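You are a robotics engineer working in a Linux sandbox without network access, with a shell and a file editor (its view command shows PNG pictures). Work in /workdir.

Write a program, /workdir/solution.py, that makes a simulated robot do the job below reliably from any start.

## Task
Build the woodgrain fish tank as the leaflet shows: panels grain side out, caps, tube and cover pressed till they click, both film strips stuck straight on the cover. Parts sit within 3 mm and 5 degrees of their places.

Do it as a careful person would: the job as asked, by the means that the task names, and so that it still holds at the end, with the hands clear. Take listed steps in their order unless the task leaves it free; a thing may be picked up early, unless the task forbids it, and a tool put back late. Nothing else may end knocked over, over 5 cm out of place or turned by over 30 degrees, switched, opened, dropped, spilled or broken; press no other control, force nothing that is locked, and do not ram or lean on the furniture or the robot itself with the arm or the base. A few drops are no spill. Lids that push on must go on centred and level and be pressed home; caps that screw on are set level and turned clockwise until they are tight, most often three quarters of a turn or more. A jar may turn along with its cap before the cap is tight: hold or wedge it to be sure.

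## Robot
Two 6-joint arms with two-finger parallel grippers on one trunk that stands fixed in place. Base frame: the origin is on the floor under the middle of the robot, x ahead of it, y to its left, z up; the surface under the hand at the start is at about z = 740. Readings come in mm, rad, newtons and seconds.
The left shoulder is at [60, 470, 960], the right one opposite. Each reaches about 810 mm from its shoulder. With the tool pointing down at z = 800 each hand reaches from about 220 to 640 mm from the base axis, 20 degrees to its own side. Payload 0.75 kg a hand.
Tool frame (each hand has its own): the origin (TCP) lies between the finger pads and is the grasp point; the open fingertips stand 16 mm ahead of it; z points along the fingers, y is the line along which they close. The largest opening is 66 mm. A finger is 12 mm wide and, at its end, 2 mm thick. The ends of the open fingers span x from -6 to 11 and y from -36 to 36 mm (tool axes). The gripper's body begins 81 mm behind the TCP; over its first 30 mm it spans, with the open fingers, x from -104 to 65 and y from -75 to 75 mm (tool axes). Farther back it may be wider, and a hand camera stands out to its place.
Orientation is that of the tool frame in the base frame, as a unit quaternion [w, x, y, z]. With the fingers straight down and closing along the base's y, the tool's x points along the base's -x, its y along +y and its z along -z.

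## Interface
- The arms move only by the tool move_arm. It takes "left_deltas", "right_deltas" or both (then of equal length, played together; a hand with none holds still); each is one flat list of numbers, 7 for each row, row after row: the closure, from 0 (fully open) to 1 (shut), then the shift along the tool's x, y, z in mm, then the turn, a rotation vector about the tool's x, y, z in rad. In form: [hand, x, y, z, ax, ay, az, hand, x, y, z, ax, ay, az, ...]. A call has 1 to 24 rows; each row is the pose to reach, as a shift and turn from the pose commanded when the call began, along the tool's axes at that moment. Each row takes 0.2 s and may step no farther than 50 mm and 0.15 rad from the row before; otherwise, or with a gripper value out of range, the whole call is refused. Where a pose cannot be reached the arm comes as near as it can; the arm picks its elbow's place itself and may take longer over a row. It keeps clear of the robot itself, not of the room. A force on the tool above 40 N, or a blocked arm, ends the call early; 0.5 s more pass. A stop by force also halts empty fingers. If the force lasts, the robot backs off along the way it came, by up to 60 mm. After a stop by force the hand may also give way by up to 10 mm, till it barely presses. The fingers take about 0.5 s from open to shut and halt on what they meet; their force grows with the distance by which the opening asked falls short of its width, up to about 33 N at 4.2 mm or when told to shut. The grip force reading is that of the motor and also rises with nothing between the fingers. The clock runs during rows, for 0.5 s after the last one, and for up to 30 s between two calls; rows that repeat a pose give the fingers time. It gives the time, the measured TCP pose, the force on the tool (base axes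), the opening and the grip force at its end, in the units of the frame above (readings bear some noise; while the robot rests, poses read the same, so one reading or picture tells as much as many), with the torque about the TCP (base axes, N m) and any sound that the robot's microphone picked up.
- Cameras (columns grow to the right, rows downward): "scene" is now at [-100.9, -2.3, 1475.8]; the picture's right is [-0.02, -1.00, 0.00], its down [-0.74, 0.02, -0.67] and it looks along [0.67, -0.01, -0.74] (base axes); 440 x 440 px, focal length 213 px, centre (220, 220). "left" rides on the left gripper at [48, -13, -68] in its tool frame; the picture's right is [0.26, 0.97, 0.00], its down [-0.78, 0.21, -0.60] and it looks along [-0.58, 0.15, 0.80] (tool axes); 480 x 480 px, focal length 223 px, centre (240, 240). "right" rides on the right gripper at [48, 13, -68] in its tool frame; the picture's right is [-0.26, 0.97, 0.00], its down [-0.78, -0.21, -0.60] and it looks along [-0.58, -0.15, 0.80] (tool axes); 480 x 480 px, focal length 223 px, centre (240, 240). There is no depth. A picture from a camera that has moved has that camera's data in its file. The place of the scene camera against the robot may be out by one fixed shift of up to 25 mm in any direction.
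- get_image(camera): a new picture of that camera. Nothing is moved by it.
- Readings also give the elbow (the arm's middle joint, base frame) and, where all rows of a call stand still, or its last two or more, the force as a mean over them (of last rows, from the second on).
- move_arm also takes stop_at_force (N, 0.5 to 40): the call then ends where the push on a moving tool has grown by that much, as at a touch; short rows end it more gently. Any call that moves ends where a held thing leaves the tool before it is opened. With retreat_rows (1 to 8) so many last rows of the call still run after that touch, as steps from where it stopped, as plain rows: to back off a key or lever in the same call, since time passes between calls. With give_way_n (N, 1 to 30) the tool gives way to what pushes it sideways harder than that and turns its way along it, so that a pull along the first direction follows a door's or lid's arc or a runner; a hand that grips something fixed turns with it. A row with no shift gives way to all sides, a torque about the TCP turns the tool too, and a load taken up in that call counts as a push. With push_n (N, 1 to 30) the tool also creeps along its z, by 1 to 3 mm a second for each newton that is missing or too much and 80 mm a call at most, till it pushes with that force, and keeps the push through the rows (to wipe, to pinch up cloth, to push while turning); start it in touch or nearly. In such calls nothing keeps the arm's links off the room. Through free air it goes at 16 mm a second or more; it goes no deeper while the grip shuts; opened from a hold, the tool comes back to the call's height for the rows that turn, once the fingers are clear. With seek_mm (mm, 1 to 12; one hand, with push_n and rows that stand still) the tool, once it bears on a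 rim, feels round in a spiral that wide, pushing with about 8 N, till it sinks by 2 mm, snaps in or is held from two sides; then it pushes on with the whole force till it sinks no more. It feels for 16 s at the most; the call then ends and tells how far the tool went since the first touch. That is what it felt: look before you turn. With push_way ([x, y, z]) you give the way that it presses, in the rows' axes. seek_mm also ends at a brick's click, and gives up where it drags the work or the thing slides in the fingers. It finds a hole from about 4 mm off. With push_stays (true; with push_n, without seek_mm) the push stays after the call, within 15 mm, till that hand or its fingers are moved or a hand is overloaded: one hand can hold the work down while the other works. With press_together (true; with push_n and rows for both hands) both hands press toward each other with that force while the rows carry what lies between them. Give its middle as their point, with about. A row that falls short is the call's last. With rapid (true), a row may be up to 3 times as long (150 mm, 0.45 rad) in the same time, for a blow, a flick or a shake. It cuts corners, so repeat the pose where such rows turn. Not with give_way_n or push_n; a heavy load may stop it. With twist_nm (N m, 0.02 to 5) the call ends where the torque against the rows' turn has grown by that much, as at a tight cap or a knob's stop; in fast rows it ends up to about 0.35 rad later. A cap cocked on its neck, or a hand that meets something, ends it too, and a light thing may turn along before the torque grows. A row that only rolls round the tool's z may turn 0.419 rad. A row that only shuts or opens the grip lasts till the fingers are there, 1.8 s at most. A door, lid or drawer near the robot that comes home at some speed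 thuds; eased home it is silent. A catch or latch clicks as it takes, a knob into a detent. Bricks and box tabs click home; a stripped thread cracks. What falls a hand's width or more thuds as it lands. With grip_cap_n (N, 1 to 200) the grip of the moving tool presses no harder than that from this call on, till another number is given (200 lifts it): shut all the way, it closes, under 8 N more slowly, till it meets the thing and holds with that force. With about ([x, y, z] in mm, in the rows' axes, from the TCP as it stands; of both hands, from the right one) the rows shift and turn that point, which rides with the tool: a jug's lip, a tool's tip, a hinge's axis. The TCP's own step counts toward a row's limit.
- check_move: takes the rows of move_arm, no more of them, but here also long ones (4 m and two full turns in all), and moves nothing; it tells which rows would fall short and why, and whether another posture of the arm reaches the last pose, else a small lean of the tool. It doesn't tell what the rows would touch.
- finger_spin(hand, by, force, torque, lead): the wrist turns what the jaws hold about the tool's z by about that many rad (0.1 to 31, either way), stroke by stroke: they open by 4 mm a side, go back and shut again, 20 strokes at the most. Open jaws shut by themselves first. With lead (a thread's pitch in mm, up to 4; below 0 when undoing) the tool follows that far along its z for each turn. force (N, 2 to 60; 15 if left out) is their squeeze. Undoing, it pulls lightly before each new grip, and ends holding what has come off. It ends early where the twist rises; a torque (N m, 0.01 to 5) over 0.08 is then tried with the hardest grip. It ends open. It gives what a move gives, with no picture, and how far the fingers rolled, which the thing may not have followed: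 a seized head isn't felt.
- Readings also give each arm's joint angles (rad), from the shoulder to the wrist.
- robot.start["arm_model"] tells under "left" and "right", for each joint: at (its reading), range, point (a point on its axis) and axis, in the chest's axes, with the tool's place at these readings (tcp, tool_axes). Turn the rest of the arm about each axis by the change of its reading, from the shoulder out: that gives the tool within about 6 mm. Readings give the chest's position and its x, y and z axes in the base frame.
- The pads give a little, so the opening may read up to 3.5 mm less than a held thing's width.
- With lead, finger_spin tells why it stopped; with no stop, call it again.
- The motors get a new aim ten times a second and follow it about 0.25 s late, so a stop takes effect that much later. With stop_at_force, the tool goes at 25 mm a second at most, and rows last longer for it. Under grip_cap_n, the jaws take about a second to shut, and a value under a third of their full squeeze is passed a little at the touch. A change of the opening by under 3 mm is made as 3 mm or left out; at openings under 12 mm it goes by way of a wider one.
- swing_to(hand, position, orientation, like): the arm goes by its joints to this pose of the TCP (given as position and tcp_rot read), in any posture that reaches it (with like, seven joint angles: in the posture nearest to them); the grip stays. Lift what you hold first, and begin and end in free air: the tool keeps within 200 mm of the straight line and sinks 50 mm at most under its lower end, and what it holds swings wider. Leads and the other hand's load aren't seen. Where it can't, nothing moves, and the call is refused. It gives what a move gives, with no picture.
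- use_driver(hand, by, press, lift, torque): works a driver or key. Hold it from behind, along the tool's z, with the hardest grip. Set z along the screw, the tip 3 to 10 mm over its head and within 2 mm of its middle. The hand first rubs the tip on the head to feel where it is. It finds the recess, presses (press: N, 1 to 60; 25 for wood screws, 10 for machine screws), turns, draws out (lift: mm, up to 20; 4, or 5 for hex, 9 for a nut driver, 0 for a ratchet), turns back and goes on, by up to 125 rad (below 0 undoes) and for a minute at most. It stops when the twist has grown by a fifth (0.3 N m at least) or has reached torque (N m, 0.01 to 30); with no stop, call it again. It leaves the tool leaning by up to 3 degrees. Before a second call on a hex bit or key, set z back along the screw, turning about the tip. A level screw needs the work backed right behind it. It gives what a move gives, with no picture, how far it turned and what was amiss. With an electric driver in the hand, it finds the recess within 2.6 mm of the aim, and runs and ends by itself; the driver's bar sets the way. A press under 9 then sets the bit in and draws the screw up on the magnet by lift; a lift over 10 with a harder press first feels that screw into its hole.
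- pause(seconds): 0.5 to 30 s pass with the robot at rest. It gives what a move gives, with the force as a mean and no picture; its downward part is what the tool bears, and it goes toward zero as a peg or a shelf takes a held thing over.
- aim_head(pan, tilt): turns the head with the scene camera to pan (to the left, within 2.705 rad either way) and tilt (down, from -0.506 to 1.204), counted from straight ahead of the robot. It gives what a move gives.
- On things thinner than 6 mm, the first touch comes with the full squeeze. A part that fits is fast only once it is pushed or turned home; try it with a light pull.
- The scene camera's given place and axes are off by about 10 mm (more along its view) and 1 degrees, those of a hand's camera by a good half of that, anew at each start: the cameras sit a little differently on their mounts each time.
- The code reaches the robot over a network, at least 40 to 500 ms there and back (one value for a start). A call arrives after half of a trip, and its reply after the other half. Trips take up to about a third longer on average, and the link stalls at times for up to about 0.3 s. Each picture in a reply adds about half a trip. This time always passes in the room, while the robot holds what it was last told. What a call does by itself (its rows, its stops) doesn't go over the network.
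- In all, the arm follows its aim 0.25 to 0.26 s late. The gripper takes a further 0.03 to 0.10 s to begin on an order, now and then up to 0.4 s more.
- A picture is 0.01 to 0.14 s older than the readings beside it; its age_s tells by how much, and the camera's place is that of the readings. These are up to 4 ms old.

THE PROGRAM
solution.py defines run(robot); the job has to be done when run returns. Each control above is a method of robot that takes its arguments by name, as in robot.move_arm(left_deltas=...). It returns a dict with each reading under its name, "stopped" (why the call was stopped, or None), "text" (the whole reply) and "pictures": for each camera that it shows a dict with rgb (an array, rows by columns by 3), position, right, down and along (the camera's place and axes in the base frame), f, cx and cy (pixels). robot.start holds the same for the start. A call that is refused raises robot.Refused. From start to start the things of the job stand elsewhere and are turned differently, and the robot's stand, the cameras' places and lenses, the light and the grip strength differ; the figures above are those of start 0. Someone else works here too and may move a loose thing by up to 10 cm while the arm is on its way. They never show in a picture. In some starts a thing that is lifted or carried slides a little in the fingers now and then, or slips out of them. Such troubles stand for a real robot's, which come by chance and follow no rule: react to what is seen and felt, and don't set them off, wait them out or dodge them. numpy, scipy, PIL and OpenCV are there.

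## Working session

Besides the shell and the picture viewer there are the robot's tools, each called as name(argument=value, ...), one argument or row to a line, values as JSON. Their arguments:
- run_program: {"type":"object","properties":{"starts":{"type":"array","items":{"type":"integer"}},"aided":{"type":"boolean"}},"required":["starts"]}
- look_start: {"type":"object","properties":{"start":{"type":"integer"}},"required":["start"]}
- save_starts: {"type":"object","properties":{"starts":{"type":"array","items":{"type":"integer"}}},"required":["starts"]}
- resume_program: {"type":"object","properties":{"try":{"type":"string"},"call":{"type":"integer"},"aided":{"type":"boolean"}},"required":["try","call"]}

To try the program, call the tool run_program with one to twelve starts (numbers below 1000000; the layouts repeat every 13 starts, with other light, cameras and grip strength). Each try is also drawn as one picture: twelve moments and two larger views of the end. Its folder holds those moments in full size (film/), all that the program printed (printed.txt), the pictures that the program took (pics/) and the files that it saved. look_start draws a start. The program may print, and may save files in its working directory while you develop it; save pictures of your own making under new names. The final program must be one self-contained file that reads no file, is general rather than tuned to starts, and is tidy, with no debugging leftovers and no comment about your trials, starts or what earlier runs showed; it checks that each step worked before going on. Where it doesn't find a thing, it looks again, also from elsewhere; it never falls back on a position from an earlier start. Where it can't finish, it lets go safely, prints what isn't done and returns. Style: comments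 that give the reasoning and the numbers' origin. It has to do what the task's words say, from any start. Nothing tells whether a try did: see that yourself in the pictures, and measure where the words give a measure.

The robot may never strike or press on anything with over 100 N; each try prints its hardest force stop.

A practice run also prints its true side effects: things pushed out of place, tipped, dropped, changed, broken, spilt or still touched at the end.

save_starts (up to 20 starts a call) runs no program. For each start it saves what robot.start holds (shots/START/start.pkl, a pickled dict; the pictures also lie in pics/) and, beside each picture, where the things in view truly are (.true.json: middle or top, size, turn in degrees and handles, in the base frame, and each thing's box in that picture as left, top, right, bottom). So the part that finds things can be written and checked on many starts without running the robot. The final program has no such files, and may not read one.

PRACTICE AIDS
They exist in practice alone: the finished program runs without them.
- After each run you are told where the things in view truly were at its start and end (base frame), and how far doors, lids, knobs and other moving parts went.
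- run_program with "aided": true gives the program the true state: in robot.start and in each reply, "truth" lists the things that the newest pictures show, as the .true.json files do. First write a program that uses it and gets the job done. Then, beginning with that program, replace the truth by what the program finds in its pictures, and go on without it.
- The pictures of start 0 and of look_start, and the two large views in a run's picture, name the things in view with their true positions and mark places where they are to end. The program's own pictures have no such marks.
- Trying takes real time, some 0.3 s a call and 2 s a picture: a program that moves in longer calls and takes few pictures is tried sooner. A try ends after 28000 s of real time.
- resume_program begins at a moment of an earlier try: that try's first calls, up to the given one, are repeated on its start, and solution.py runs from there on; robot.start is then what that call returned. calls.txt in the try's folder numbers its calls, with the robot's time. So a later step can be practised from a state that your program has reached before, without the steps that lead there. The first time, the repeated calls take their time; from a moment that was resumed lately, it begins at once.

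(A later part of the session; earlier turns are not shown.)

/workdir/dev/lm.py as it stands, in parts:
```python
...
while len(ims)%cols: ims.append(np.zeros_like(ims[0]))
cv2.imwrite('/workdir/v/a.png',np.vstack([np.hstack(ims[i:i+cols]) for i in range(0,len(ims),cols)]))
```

run_program(
  starts=[212,213,214,215,216,217,218,219,220,221],
  aided=false,
)

```text
start 212: the program ran to its end; ended at 1292 s after 567 calls; force stops 0; side effects: none; picture: runs/051_start212/film.png
truly, at the start (base frame, mm): fish tank plinth middle [534.0, 95.0, 777.0], turned -90.0 degrees; long woodgrain panel middle [394.0, 380.0, 777.0], turned -90.0 degrees; long woodgrain panel middle [432.0, 380.0, 777.0], turned -90.0 degrees; short woodgrain panel middle [318.0, 380.0, 777.0], turned -90.0 degrees; short woodgrain panel middle [356.0, 380.0, 777.0], turned -90.0 degrees; small clear tank middle [537.0, 370.0, 809.0], turned -90.0 degrees; small tank hood middle [589.0, -282.0, 764.0], turned -117.0 degrees; small woodgrain film strip middle [310.0, 100.0, 772.0], turned -90.0 degrees; small woodgrain film strip middle [365.0, 100.0, 772.0], turned -90.0 degrees; corner cap middle [336.0, 9.0, 758.0], turned -164.0 degrees; corner cap middle [550.0, -68.0, 758.0], turned 78.0 degrees; corner cap middle [587.0, -45.0, 758.0], turned -172.0 degrees; corner cap middle [433.0, -65.0, 758.0], turned -135.0 degrees; lamp tube middle [335.0, -200.0, 768.0], turned -90.0 degrees; light cover middle [417.0, -200.0, 764.0], turned -90.0 degrees; wooden tube rest middle [335.0, -200.0, 761.0], turned -90.0 degrees
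truly, at the end (base frame, mm): fish tank plinth middle [471.0, 84.0, 777.0], turned -89.0 degrees; long woodgrain panel middle [404.0, 83.0, 777.0], turned -89.0 degrees; small clear tank middle [471.0, 83.0, 817.0], turned -89.0 degrees; small tank hood middle [471.0, 83.0, 887.0], turned -89.0 degrees; small woodgrain film strip middle [513.0, 84.0, 912.0], turned -89.0 degrees; small woodgrain film strip middle [483.0, 81.0, 900.0], turned -89.0 degrees; light cover middle [501.0, 83.0, 896.0], turned -89.0 degrees; wooden panel stand middle [374.0, 380.0, 758.0], turned -90.0 degrees; wooden tube rest middle [335.0, -200.0, 761.0], turned -90.0 degrees; folded teal t-shirt middle [479.0, -669.0, 769.0], turned -89.0 degrees; folded teal t-shirt middle [496.0, -664.0, 749.0], turned -91.0 degrees
The fish tank is built.

start 213: the program ran to its end; ended at 1475 s after 531 calls; force stops 0; side effects: none; picture: runs/051_start213/film.png
truly, at the start (base frame, mm): fish tank plinth middle [483.0, 122.0, 777.0], turned -84.0 degrees; long woodgrain panel middle [394.0, 380.0, 777.0], turned -90.0 degrees; long woodgrain panel middle [432.0, 380.0, 777.0], turned -90.0 degrees; short woodgrain panel middle [318.0, 380.0, 777.0], turned -90.0 degrees; short woodgrain panel middle [356.0, 380.0, 777.0], turned -90.0 degrees; small clear tank middle [537.0, 370.0, 809.0], turned -90.0 degrees; small tank hood middle [599.0, -252.0, 764.0], turned 179.0 degrees; small woodgrain film strip middle [310.0, 100.0, 772.0], turned -90.0 degrees; small woodgrain film strip middle [365.0, 100.0, 772.0], turned -90.0 degrees; corner cap middle [323.0, -89.0, 758.0], turned 101.0 degrees; corner cap middle [588.0, -48.0, 758.0], turned 33.0 degrees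; corner cap middle [605.0, -101.0, 758.0], turned -17.0 degrees; corner cap middle [633.0, -131.0, 748.0], turned -104.0 degrees; lamp tube middle [335.0, -200.0, 768.0], turned -90.0 degrees; light cover middle [417.0, -200.0, 764.0], turned -90.0 degrees; waxed film block middle [338.0, 100.0, 761.0], turned -90.0 degrees
truly, at the end (base frame, mm): fish tank plinth middle [477.0, 94.0, 777.0], turned -89.0 degrees; long woodgrain panel middle [410.0, 93.0, 777.0], turned -89.0 degrees; small clear tank middle [477.0, 95.0, 817.0], turned -89.0 degrees; small tank hood middle [476.0, 95.0, 887.0], turned -89.0 degrees; small woodgrain film strip middle [310.0, 100.0, 772.0], turned -90.0 degrees; small woodgrain film strip middle [365.0, 100.0, 772.0], turned -90.0 degrees; corner cap middle [411.0, -14.0, 807.0], turned -1.0 degrees; lamp tube middle [511.0, 96.0, 892.0], turned -90.0 degrees; light cover middle [543.0, -244.0, 764.0], turned -107.0 degrees; wooden panel stand middle [373.0, 380.0, 758.0], turned -90.0 degrees; folded teal t-shirt middle [479.0, -669.0, 769.0], turned -89.0 degrees; wooden tube rest middle [335.0, -200.0, 761.0], turned -90.0 degrees; folded teal t-shirt middle [496.0, -664.0, 749.0], turned -91.0 degrees
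Gave up: no hand can take it there. Not done: the cover, laying the film strip on the top, pressing the film strip on the top, laying the film strip on the slope, pressing the film strip on the slope.

start 214: the program ran to its end; ended at 1426 s after 628 calls; force stops 1, the hardest at 40 N; side effects: none; picture: runs/051_start214/film.png
truly, at the start (base frame, mm): fish tank plinth middle [545.0, 19.0, 777.0], turned -85.0 degrees; long woodgrain panel middle [444.0, 280.0, 777.0], turned -90.0 degrees; long woodgrain panel middle [482.0, 280.0, 777.0], turned -90.0 degrees; short woodgrain panel middle [368.0, 280.0, 777.0], turned -90.0 degrees; short woodgrain panel middle [406.0, 280.0, 777.0], turned -90.0 degrees; small clear tank middle [587.0, 270.0, 809.0], turned -90.0 degrees; small tank hood middle [627.0, -358.0, 764.0], turned 102.0 degrees; small woodgrain film strip middle [360.0, 0.0, 772.0], turned -90.0 degrees; small woodgrain film strip middle [415.0, 0.0, 772.0], turned -90.0 degrees; corner cap middle [327.0, -169.0, 758.0], turned -146.0 degrees; corner cap middle [559.0, -188.0, 758.0], turned -172.0 degrees; corner cap middle [492.0, -154.0, 758.0], turned 127.0 degrees; corner cap middle [618.0, -175.0, 758.0], turned -91.0 degrees; lamp tube middle [385.0, -300.0, 768.0], turned -90.0 degrees; light cover middle [467.0, -300.0, 764.0], turned -90.0 degrees; wooden tube rest middle [385.0, -300.0, 761.0], turned -90.0 degrees
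truly, at the end (base frame, mm): fish tank plinth middle [525.0, -24.0, 777.0], turned -94.0 degrees; long woodgrain panel middle [458.0, -20.0, 777.0], turned -94.0 degrees; short woodgrain panel middle [517.0, -131.0, 777.0], turned -4.0 degrees; short woodgrain panel middle [531.0, 83.0, 777.0], turned 176.0 degrees; small clear tank middle [525.0, -24.0, 817.0], turned -94.0 degrees; small tank hood middle [525.0, -25.0, 887.0], turned -94.0 degrees; small woodgrain film strip middle [565.0, -29.0, 911.0], turned -94.0 degrees; small woodgrain film strip middle [537.0, -26.0, 901.0], turned -94.0 degrees; corner cap middle [451.0, -127.0, 807.0], turned -50.0 degrees; light cover middle [555.0, -27.0, 896.0], turned -94.0 degrees; wooden tube rest middle [388.0, -300.0, 761.0], turned -90.0 degrees; wooden panel stand middle [424.0, 280.0, 758.0], turned -89.0 degrees
The fish tank is built.

start 215: the program ran to its end; ended at 1279 s after 597 calls; force stops 0; side effects: none; picture: runs/051_start215/film.png
truly, at the start (base frame, mm): fish tank plinth middle [531.0, 50.0, 777.0], turned -94.0 degrees; long woodgrain panel middle [394.0, 330.0, 777.0], turned -90.0 degrees; long woodgrain panel middle [432.0, 330.0, 777.0], turned -90.0 degrees; short woodgrain panel middle [318.0, 330.0, 777.0], turned -90.0 degrees; short woodgrain panel middle [356.0, 330.0, 777.0], turned -90.0 degrees; small clear tank middle [537.0, 320.0, 809.0], turned -90.0 degrees; small tank hood middle [572.0, -307.0, 764.0], turned -83.0 degrees; small woodgrain film strip middle [310.0, 50.0, 772.0], turned -90.0 degrees; small woodgrain film strip middle [365.0, 50.0, 772.0], turned -90.0 degrees; corner cap middle [276.0, -162.0, 758.0], turned -51.0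 degrees; corner cap middle [478.0, -156.0, 758.0], turned 42.0 degrees; corner cap middle [544.0, -163.0, 758.0], turned 115.0 degrees; corner cap middle [501.0, -98.0, 758.0], turned -176.0 degrees; lamp tube middle [335.0, -250.0, 768.0], turned -90.0 degrees; light cover middle [417.0, -250.0, 764.0], turned -90.0 degrees; waxed film block middle [338.0, 50.0, 761.0], turned -90.0 degrees
truly, at the end (base frame, mm): fish tank plinth middle [472.0, 33.0, 777.0], turned -89.0 degrees; long woodgrain panel middle [405.0, 32.0, 777.0], turned -89.0 degrees; short woodgrain panel middle [470.0, 140.0, 777.0], turned -179.0 degrees; short woodgrain panel middle [473.0, -73.0, 777.0], turned 1.0 degrees; small clear tank middle [473.0, 33.0, 817.0], turned -89.0 degrees; small tank hood middle [472.0, 32.0, 887.0], turned -89.0 degrees; small woodgrain film strip middle [514.0, 33.0, 911.0], turned -89.0 degrees; small woodgrain film strip middle [486.0, 31.0, 901.0], turned -89.0 degrees; corner cap middle [403.0, 140.0, 807.0], turned -157.0 degrees; light cover middle [502.0, 32.0, 896.0], turned -89.0 degrees; wooden panel stand middle [379.0, 330.0, 758.0], turned -90.0 degrees; wooden tube rest middle [335.0, -250.0, 761.0], turned -90.0 degrees; folded teal t-shirt middle [479.0, -719.0, 769.0], turned -89.0 degrees; folded teal t-shirt middle [496.0, -714.0, 749.0], turned -91.0 degrees
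The fish tank is built.

start 216: the program ran to its end; ended at 1441 s after 630 calls; force stops 0; side effects: none; picture: runs/051_start216/film.png
truly, at the start (base frame, mm): fish tank plinth middle [565.0, 31.0, 777.0], turned 88.0 degrees; long woodgrain panel middle [444.0, 330.0, 777.0], turned -90.0 degrees; long woodgrain panel middle [482.0, 330.0, 777.0], turned -90.0 degrees; short woodgrain panel middle [368.0, 330.0, 777.0], turned -90.0 degrees; short woodgrain panel middle [406.0, 330.0, 777.0], turned -90.0 degrees; small clear tank middle [587.0, 320.0, 809.0], turned -90.0 degrees; small tank hood middle [612.0, -297.0, 764.0], turned -96.0 degrees; small woodgrain film strip middle [360.0, 50.0, 772.0], turned -90.0 degrees; small woodgrain film strip middle [415.0, 50.0, 772.0], turned -90.0 degrees; corner cap middle [373.0, -40.0, 758.0], turned -10.0 degrees; corner cap middle [415.0, -102.0, 758.0], turned -90.0 degrees; corner cap middle [615.0, -139.0, 758.0], turned 172.0 degrees; corner cap middle [576.0, -116.0, 758.0], turned 153.0 degrees; lamp tube middle [385.0, -250.0, 768.0], turned -90.0 degrees; light cover middle [467.0, -250.0, 764.0], turned -90.0 degrees; waxed film block middle [387.0, 50.0, 761.0], turned -90.0 degrees
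truly, at the end (base frame, mm): fish tank plinth middle [522.0, 40.0, 777.0], turned 91.0 degrees; long woodgrain panel middle [455.0, 39.0, 777.0], turned -89.0 degrees; short woodgrain panel middle [520.0, 147.0, 777.0], turned -179.0 degrees; short woodgrain panel middle [524.0, -66.0, 777.0], turned 1.0 degrees; small clear tank middle [523.0, 40.0, 817.0], turned -89.0 degrees; small tank hood middle [524.0, 39.0, 887.0], turned -89.0 degrees; small woodgrain film strip middle [565.0, 39.0, 912.0], turned -88.0 degrees; small woodgrain film strip middle [536.0, 40.0, 899.0], turned -89.0 degrees; corner cap middle [452.0, 146.0, 807.0], turned 132.0 degrees; light cover middle [554.0, 40.0, 896.0], turned -88.0 degrees; wooden panel stand middle [425.0, 330.0, 758.0], turned -90.0 degrees; wooden tube rest middle [387.0, -250.0, 761.0], turned -90.0 degrees; folded teal t-shirt middle [529.0, -719.0, 769.0], turned -89.0 degrees
The fish tank is built.

start 217: the program ran to its end; ended at 1270 s after 551 calls; force stops 0; side effects: none; picture: runs/051_start217/film.png
truly, at the start (base frame, mm): fish tank plinth middle [483.0, 58.0, 777.0], turned 87.0 degrees; long woodgrain panel middle [395.0, 324.0, 777.0], turned -90.0 degrees; long woodgrain panel middle [433.0, 324.0, 777.0], turned -90.0 degrees; short woodgrain panel middle [319.0, 324.0, 777.0], turned -90.0 degrees; short woodgrain panel middle [357.0, 324.0, 777.0], turned -90.0 degrees; small clear tank middle [538.0, 313.0, 809.0], turned -90.0 degrees; small tank hood middle [538.0, -257.0, 764.0], turned -90.0 degrees; small woodgrain film strip middle [309.0, 44.0, 772.0], turned -90.0 degrees; small woodgrain film strip middle [364.0, 44.0, 772.0], turned -90.0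 degrees; corner cap middle [287.0, -153.0, 758.0], turned 79.0 degrees; corner cap middle [385.0, -129.0, 758.0], turned 89.0 degrees; corner cap middle [566.0, -88.0, 758.0], turned 179.0 degrees; corner cap middle [439.0, -131.0, 758.0], turned 167.0 degrees; lamp tube middle [333.0, -256.0, 768.0], turned -90.0 degrees; light cover middle [415.0, -256.0, 764.0], turned -90.0 degrees; wooden tube rest middle [333.0, -256.0, 761.0], turned -90.0 degrees
truly, at the end (base frame, mm): fish tank plinth middle [473.0, 37.0, 777.0], turned 88.0 degrees; long woodgrain panel middle [406.0, 40.0, 777.0], turned -92.0 degrees; short woodgrain panel middle [469.0, -69.0, 777.0], turned -2.0 degrees; short woodgrain panel middle [476.0, 144.0, 777.0], turned 178.0 degrees; small clear tank middle [472.0, 38.0, 817.0], turned -92.0 degrees; small tank hood middle [472.0, 37.0, 887.0], turned -92.0 degrees; small woodgrain film strip middle [514.0, 34.0, 911.0], turned -93.0 degrees; small woodgrain film strip middle [484.0, 36.0, 900.0], turned -92.0 degrees; corner cap middle [409.0, 147.0, 807.0], turned -114.0 degrees; light cover middle [502.0, 36.0, 896.0], turned -92.0 degrees; wooden panel stand middle [376.0, 324.0, 758.0], turned -90.0 degrees; wooden tube rest middle [333.0, -256.0, 761.0], turned -90.0 degrees; folded teal t-shirt middle [479.0, -719.0, 769.0], turned -89.0 degrees; folded teal t-shirt middle [496.0, -714.0, 749.0], turned -91.0 degrees
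The fish tank is built.

start 218: the program ran to its end; ended at 1430 s after 576 calls; force stops 0; side effects: none; picture: runs/051_start218/film.png
truly, at the start (base frame, mm): fish tank plinth middle [500.0, 50.0, 777.0], turned -90.0 degrees; long woodgrain panel middle [394.0, 330.0, 777.0], turned -90.0 degrees; long woodgrain panel middle [432.0, 330.0, 777.0], turned -90.0 degrees; short woodgrain panel middle [318.0, 330.0, 777.0], turned -90.0 degrees; short woodgrain panel middle [356.0, 330.0, 777.0], turned -90.0 degrees; small clear tank middle [537.0, 320.0, 809.0], turned -90.0 degrees; small tank hood middle [590.0, -252.0, 764.0], turned -5.0 degrees; small woodgrain film strip middle [310.0, 50.0, 772.0], turned -90.0 degrees; small woodgrain film strip middle [365.0, 50.0, 772.0], turned -90.0 degrees; corner cap middle [286.0, -157.0, 758.0], turned 114.0 degrees; corner cap middle [426.0, -113.0, 758.0], turned -43.0 degrees; corner cap middle [525.0, -123.0, 758.0], turned 102.0 degrees; corner cap middle [471.0, -126.0, 758.0], turned 11.0 degrees; lamp tube middle [335.0, -250.0, 768.0], turned -90.0 degrees; light cover middle [417.0, -250.0, 764.0], turned -90.0 degrees; wooden tube rest middle [335.0, -250.0, 761.0], turned -90.0 degrees
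truly, at the end (base frame, mm): fish tank plinth middle [475.0, 36.0, 777.0], turned -90.0 degrees; long woodgrain panel middle [408.0, 36.0, 777.0], turned -90.0 degrees; short woodgrain panel middle [475.0, 143.0, 777.0], turned -180.0 degrees; short woodgrain panel middle [475.0, -71.0, 777.0], turned 0.0 degrees; small clear tank middle [475.0, 36.0, 817.0], turned -90.0 degrees; small tank hood middle [474.0, 35.0, 887.0], turned -90.0 degrees; small woodgrain film strip middle [515.0, 35.0, 912.0], turned -90.0 degrees; small woodgrain film strip middle [364.0, 69.0, 772.0], turned -90.0 degrees; corner cap middle [407.0, 143.0, 807.0], turned 96.0 degrees; light cover middle [504.0, 35.0, 896.0], turned -89.0 degrees; wooden panel stand middle [375.0, 331.0, 758.0], turned -90.0 degrees; wooden tube rest middle [336.0, -249.0, 761.0], turned -91.0 degrees; folded teal t-shirt middle [479.0, -719.0, 769.0], turned -89.0 degrees; folded teal t-shirt middle [496.0, -714.0, 749.0], turned -91.0 degrees
Gave up: no hand can take it there. Not done: laying the film strip on the slope, pressing the film strip on the slope.

start 219: the program ran to its end; ended at 1507 s after 651 calls; force stops 0; side effects: none; picture: runs/051_start219/film.png
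truly, at the start (base frame, mm): fish tank plinth middle [500.0, 50.0, 777.0], turned -90.0 degrees; long woodgrain panel middle [394.0, 330.0, 777.0], turned -90.0 degrees; long woodgrain panel middle [432.0, 330.0, 777.0], turned -90.0 degrees; short woodgrain panel middle [318.0, 330.0, 777.0], turned -90.0 degrees; short woodgrain panel middle [356.0, 330.0, 777.0], turned -90.0 degrees; small clear tank middle [537.0, 320.0, 809.0], turned -90.0 degrees; small tank hood middle [641.0, -266.0, 763.0], turned 5.0 degrees; small woodgrain film strip middle [310.0, 50.0, 772.0], turned -90.0 degrees; small woodgrain film strip middle [365.0, 50.0, 772.0], turned -90.0 degrees; corner cap middle [356.0, -74.0, 758.0], turned -114.0 degrees; corner cap middle [513.0, -93.0, 758.0], turned -157.0 degrees; corner cap middle [422.0, -114.0, 758.0], turned -76.0 degrees; corner cap middle [596.0, -125.0, 758.0], turned 163.0 degrees; lamp tube middle [335.0, -250.0, 768.0], turned -90.0 degrees; light cover middle [451.0, -264.0, 764.0], turned 101.0 degrees; waxed film block middle [337.0, 50.0, 761.0], turned -90.0 degrees
truly, at the end (base frame, mm): fish tank plinth middle [468.0, 69.0, 777.0], turned -91.0 degrees; long woodgrain panel middle [402.0, 70.0, 777.0], turned -91.0 degrees; small clear tank middle [469.0, 70.0, 817.0], turned -91.0 degrees; small tank hood middle [470.0, 69.0, 887.0], turned -91.0 degrees; small woodgrain film strip middle [511.0, 70.0, 912.0], turned -90.0 degrees; small woodgrain film strip middle [483.0, 70.0, 900.0], turned -90.0 degrees; light cover middle [500.0, 69.0, 896.0], turned -90.0 degrees; wooden panel stand middle [377.0, 330.0, 758.0], turned -90.0 degrees; wooden tube rest middle [336.0, -250.0, 761.0], turned -90.0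 degrees; folded teal t-shirt middle [479.0, -719.0, 769.0], turned -89.0 degrees; folded teal t-shirt middle [496.0, -714.0, 749.0], turned -91.0 degrees
The fish tank is built.

start 220: the program ran to its end; ended at 1286 s after 593 calls; force stops 0; side effects: none; picture: runs/051_start220/film.png
truly, at the start (base frame, mm): fish tank plinth middle [550.0, 0.0, 777.0], turned -90.0 degrees; long woodgrain panel middle [444.0, 280.0, 777.0], turned -90.0 degrees; long woodgrain panel middle [482.0, 280.0, 777.0], turned -90.0 degrees; short woodgrain panel middle [368.0, 280.0, 777.0], turned -90.0 degrees; short woodgrain panel middle [406.0, 280.0, 777.0], turned -90.0 degrees; small clear tank middle [587.0, 270.0, 809.0], turned -90.0 degrees; small tank hood middle [669.0, -363.0, 764.0], turned -58.0 degrees; small woodgrain film strip middle [360.0, 0.0, 772.0], turned -90.0 degrees; small woodgrain film strip middle [415.0, 0.0, 772.0], turned -90.0 degrees; corner cap middle [329.0, -261.0, 758.0], turned 141.0 degrees; corner cap middle [397.0, -194.0, 758.0], turned -180.0 degrees; corner cap middle [393.0, -143.0, 758.0], turned -158.0 degrees; corner cap middle [631.0, -152.0, 758.0], turned -153.0 degrees; lamp tube middle [385.0, -300.0, 768.0], turned -90.0 degrees; light cover middle [467.0, -300.0, 764.0], turned -90.0 degrees; wooden tube rest middle [385.0, -300.0, 761.0], turned -90.0 degrees
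truly, at the end (base frame, mm): fish tank plinth middle [520.0, -36.0, 777.0], turned -93.0 degrees; long woodgrain panel middle [453.0, -33.0, 777.0], turned -93.0 degrees; short woodgrain panel middle [514.0, -143.0, 777.0], turned -3.0 degrees; short woodgrain panel middle [526.0, 71.0, 777.0], turned 177.0 degrees; small clear tank middle [520.0, -36.0, 817.0], turned -93.0 degrees; small tank hood middle [520.0, -37.0, 887.0], turned -93.0 degrees; small woodgrain film strip middle [560.0, -40.0, 912.0], turned -92.0 degrees; small woodgrain film strip middle [532.0, -39.0, 900.0], turned -93.0 degrees; corner cap middle [447.0, -140.0, 807.0], turned -131.0 degrees; light cover middle [550.0, -39.0, 896.0], turned -92.0 degrees; wooden tube rest middle [386.0, -300.0, 761.0], turned -90.0 degrees; wooden panel stand middle [426.0, 280.0, 758.0], turned -90.0 degrees
The fish tank is built.

start 221: the program ran to its end; ended at 1175 s after 589 calls; force stops 0; side effects: none; picture: runs/051_start221/film.png
truly, at the start (base frame, mm): fish tank plinth middle [509.0, 30.0, 777.0], turned -90.0 degrees; long woodgrain panel middle [394.0, 280.0, 777.0], turned -90.0 degrees; long woodgrain panel middle [432.0, 280.0, 777.0], turned -90.0 degrees; short woodgrain panel middle [318.0, 280.0, 777.0], turned -90.0 degrees; short woodgrain panel middle [356.0, 280.0, 777.0], turned -90.0 degrees; small clear tank middle [537.0, 270.0, 809.0], turned -90.0 degrees; small tank hood middle [530.0, -344.0, 764.0], turned 92.0 degrees; small woodgrain film strip middle [310.0, 0.0, 772.0], turned -90.0 degrees; small woodgrain film strip middle [365.0, 0.0, 772.0], turned -90.0 degrees; corner cap middle [318.0, 111.0, 758.0], turned -24.0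 degrees; corner cap middle [344.0, -188.0, 758.0], turned -176.0 degrees; corner cap middle [697.0, -268.0, 749.0], turned 96.0 degrees; corner cap middle [374.0, -146.0, 758.0], turned 137.0 degrees; lamp tube middle [335.0, -300.0, 768.0], turned -90.0 degrees; light cover middle [401.0, -342.0, 764.0], turned 88.0 degrees; waxed film block middle [338.0, 0.0, 761.0], turned -90.0 degrees
truly, at the end (base frame, mm): fish tank plinth middle [473.0, -13.0, 777.0], turned -91.0 degrees; long woodgrain panel middle [406.0, -11.0, 777.0], turned -91.0 degrees; short woodgrain panel middle [471.0, -120.0, 777.0], turned -1.0 degrees; short woodgrain panel middle [476.0, 94.0, 777.0], turned 179.0 degrees; small clear tank middle [474.0, -13.0, 817.0], turned -91.0 degrees; small tank hood middle [475.0, -14.0, 887.0], turned -91.0 degrees; small woodgrain film strip middle [516.0, -16.0, 912.0], turned -91.0 degrees; small woodgrain film strip middle [488.0, -15.0, 901.0], turned -92.0 degrees; corner cap middle [404.0, -119.0, 807.0], turned -161.0 degrees; light cover middle [505.0, -15.0, 896.0], turned -91.0 degrees; wooden tube rest middle [337.0, -300.0, 761.0], turned -90.0 degrees; wooden panel stand middle [377.0, 280.0, 758.0], turned -90.0 degrees
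The fish tank is built.
```

```bash
cd /workdir; for s in 213 218; do ls runs/051_start$s/pics | wc -l; ls runs/051_start$s/pics | grep png | tail -75 | tr '\n' ' '; echo; done; ls runs/051_start213; cat runs/051_start213/pics/$(ls runs/051_start213/pics | grep json | tail -1); tail -5 runs/051_start213/calls.txt
```

```text
350
359_right.png 363_right.png 365_left.png 367_right.png 368_left.png 371_left.png 377_left.png 386_left.png 390_left.png 396_left.png 398_left.png 401_right.png 403_left.png 404_right.png 406_right.png 409_right.png 413_right.png 418_right.png 424_right.png 427_right.png 430_left.png 432_right.png 433_left.png 435_left.png 444_left.png 446_left.png 450_left.png 453_left.png 460_left.png 462_left.png 466_right.png 468_left.png 469_right.png 471_right.png 481_right.png 484_right.png 490_right.png 496_scene.png 499_left.png 501_left.png 504_right.png 506_right.png 510_left.png 512_left.png 514_left.png 516_left.png 519_right.png 521_right.png 523_right.png 525_right.png 527_scene.png 529_left.png 531_left.png 534_right.png 536_right.png 538_scene.png 540_left.png 542_left.png 545_right.png 547_right.png 549_scene.png 551_left.png 553_left.png 556_right.png 558_right.png 560_scene.png 562_left.png 564_left.png 567_right.png 569_right.png 571_scene.png 573_left.png 575_left.png 578_right.png 580_right.png 
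332
342_right.png 345_left.png 347_right.png 348_left.png 350_left.png 360_left.png 364_left.png 369_left.png 371_left.png 376_right.png 378_left.png 379_right.png 381_right.png 384_right.png 388_right.png 393_right.png 398_right.png 402_right.png 406_left.png 409_right.png 410_left.png 412_left.png 420_left.png 422_left.png 426_left.png 433_right.png 439_right.png 442_right.png 444_left.png 446_right.png 447_left.png 451_left.png 460_left.png 464_right.png 469_right.png 471_right.png 473_left.png 476_right.png 477_left.png 479_left.png 487_left.png 495_left.png 502_left.png 503_right.png 505_left.png 506_right.png 531_left.png 532_right.png 537_left.png 538_right.png 570_left.png 571_right.png 576_left.png 577_right.png 579_left.png 580_right.png 601_left.png 602_right.png 607_scene.png 610_left.png 612_left.png 616_right.png 618_right.png 620_left.png 621_right.png 622_left.png 623_right.png 624_left.png 625_right.png 626_left.png 628_right.png 629_left.png 630_right.png 631_left.png 632_right.png 
calls.txt
film
film.png
pics
printed.txt
solution.py
{"position": [397.7, -181.0, 1037.2], "right": [-0.8921, 0.4493, -0.0482], "down": [0.2881, 0.6475, 0.7055], "along": [0.3482, 0.6155, -0.7071], "f": 223.1, "cx": 240.0, "cy": 240.0, "age_s": 0.048}527 1467.2 s move_arm
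528 1467.5 s get_image
529 1470.7 s move_arm
530 1471.0 s get_image
531 1475.2 s move_arm
```

View /workdir/runs/051_start213/film.png

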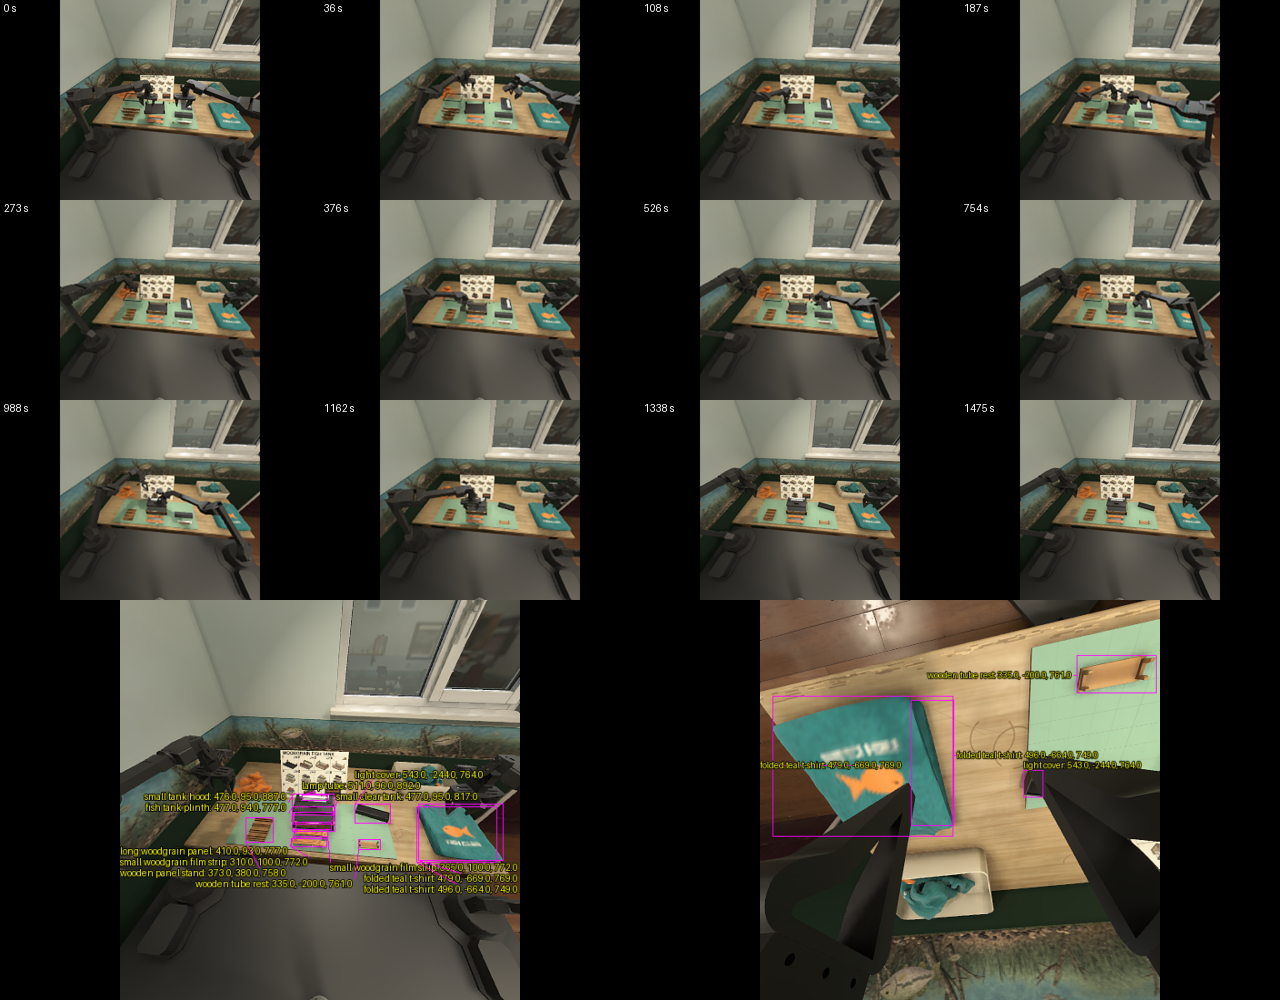

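```bash
cd /workdir && cat > dev/pv.py <<'EOF'
# pv.py run cols size n n n...: montage of a try's saved pictures
import sys,glob,cv2,numpy as np
run,cols,size=sys.argv[1],int(sys.argv[2]),int(sys.argv[3]); ims=[]
for n in sys.argv[4:]:
    for f in sorted(glob.glob(f'/workdir/runs/{run}/pics/{int(n):03d}_*.png')):
        im=cv2.resize(cv2.imread(f),(size,size),interpolation=cv2.INTER_AREA); cv2.putText(im,f.split('/')[-1][:-4],(4,16),0,.55,(0,0,255),2); ims.append(im)
ims+=[0*ims[0]]*(-len(ims)%cols)
cv2.imwrite('/workdir/v/a.png',np.vstack([np.hstack(ims[i:i+cols]) for i in range(0,len(ims),cols)]))
EOF
python3 dev/pv.py 051_start213 4 320 466 469 471 481 484 490 496 501 504 506 519 521; sed -n '428,460p' runs/051_start213/calls.txt | tr '\n' ';'
```

```text
428 1062.1 s move_arm;429 1063.5 s move_arm;430 1065.0 s move_arm;431 1066.9 s move_arm;432 1069.1 s move_arm;433 1069.5 s get_image;434 1074.2 s move_arm;435 1078.4 s move_arm;436 1078.7 s get_image;437 1081.3 s move_arm;438 1083.0 s move_arm;439 1084.8 s move_arm;440 1086.7 s move_arm;441 1088.9 s move_arm;442 1089.3 s get_image;443 1092.5 s move_arm;444 1094.6 s move_arm;445 1099.1 s move_arm;446 1100.2 s swing_to;447 1100.6 s get_image;448 1105.4 s move_arm;449 1107.3 s move_arm;450 1107.7 s get_image;451 1111.0 s move_arm;452 1111.3 s get_image;453 1115.6 s move_arm;454 1120.1 s move_arm;455 1120.5 s get_image;456 1123.7 s move_arm;457 1124.0 s get_image;458 1128.2 s move_arm;459 1161.7 s move_arm;460 1162.0 s get_image;
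```

View /workdir/v/a.png

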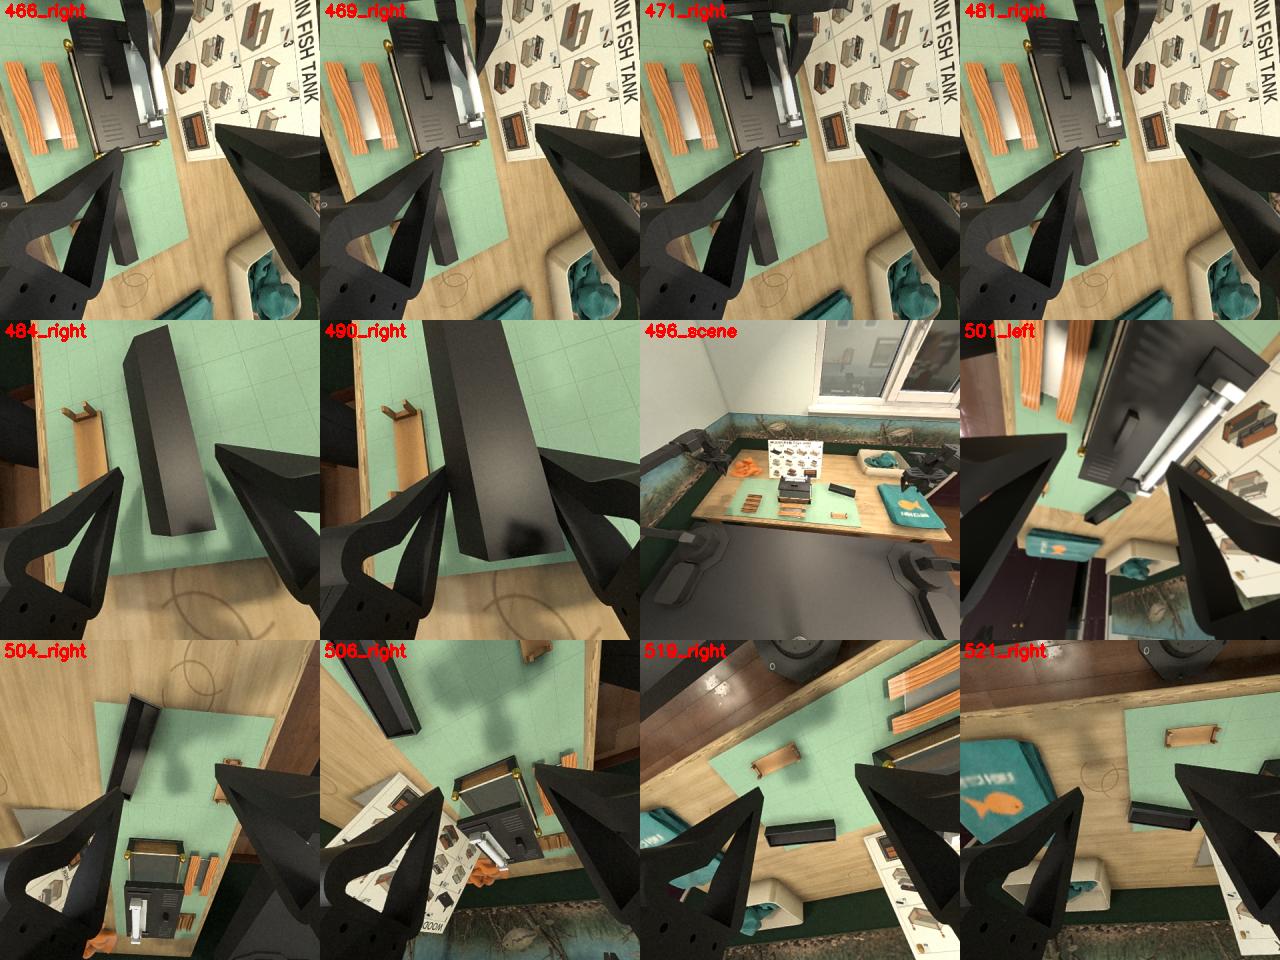

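```bash
cd /workdir && python3 dev/pv.py 051_start218 4 320 570 571 576 577 579 580 601 602 607 610 616 622; sed -n '515,576p' runs/051_start218/calls.txt | sed 's/ s move_arm//' | tr '\n' ';'
```

```text
515 1248.6;516 1249.1 s get_image;517 1249.9 s get_image;518 1254.6;519 1256.9;520 1261.4;521 1266.0;522 1266.5 s get_image;523 1267.5 s get_image;524 1271.2;525 1271.7 s get_image;526 1272.6 s get_image;527 1275.2;528 1277.6;529 1279.4;530 1281.3;531 1283.1;532 1285.5;533 1287.9;534 1290.5;535 1292.9;536 1294.8;537 1296.8;538 1298.9;539 1301.0;540 1303.4;541 1306.8;542 1308.6;543 1311.8;544 1313.8;545 1317.0;546 1317.4 s get_image;547 1318.5 s get_image;548 1322.2;549 1325.5;550 1329.8;551 1334.2;552 1334.8 s get_image;553 1339.8;554 1342.0;555 1342.5 s get_image;556 1346.0;557 1346.5 s get_image;558 1351.0;559 1356.0;560 1358.5;561 1359.0 s get_image;562 1362.4;563 1363.0 s get_image;564 1367.4;565 1377.5 s get_image;566 1378.3 s get_image;567 1387.7 s get_image;568 1388.7 s get_image;569 1398.1 s get_image;570 1398.9 s get_image;571 1408.4 s get_image;572 1409.2 s get_image;573 1418.6 s get_image;574 1419.5 s get_image;575 1428.8 s get_image;576 1429.7 s get_image;
```

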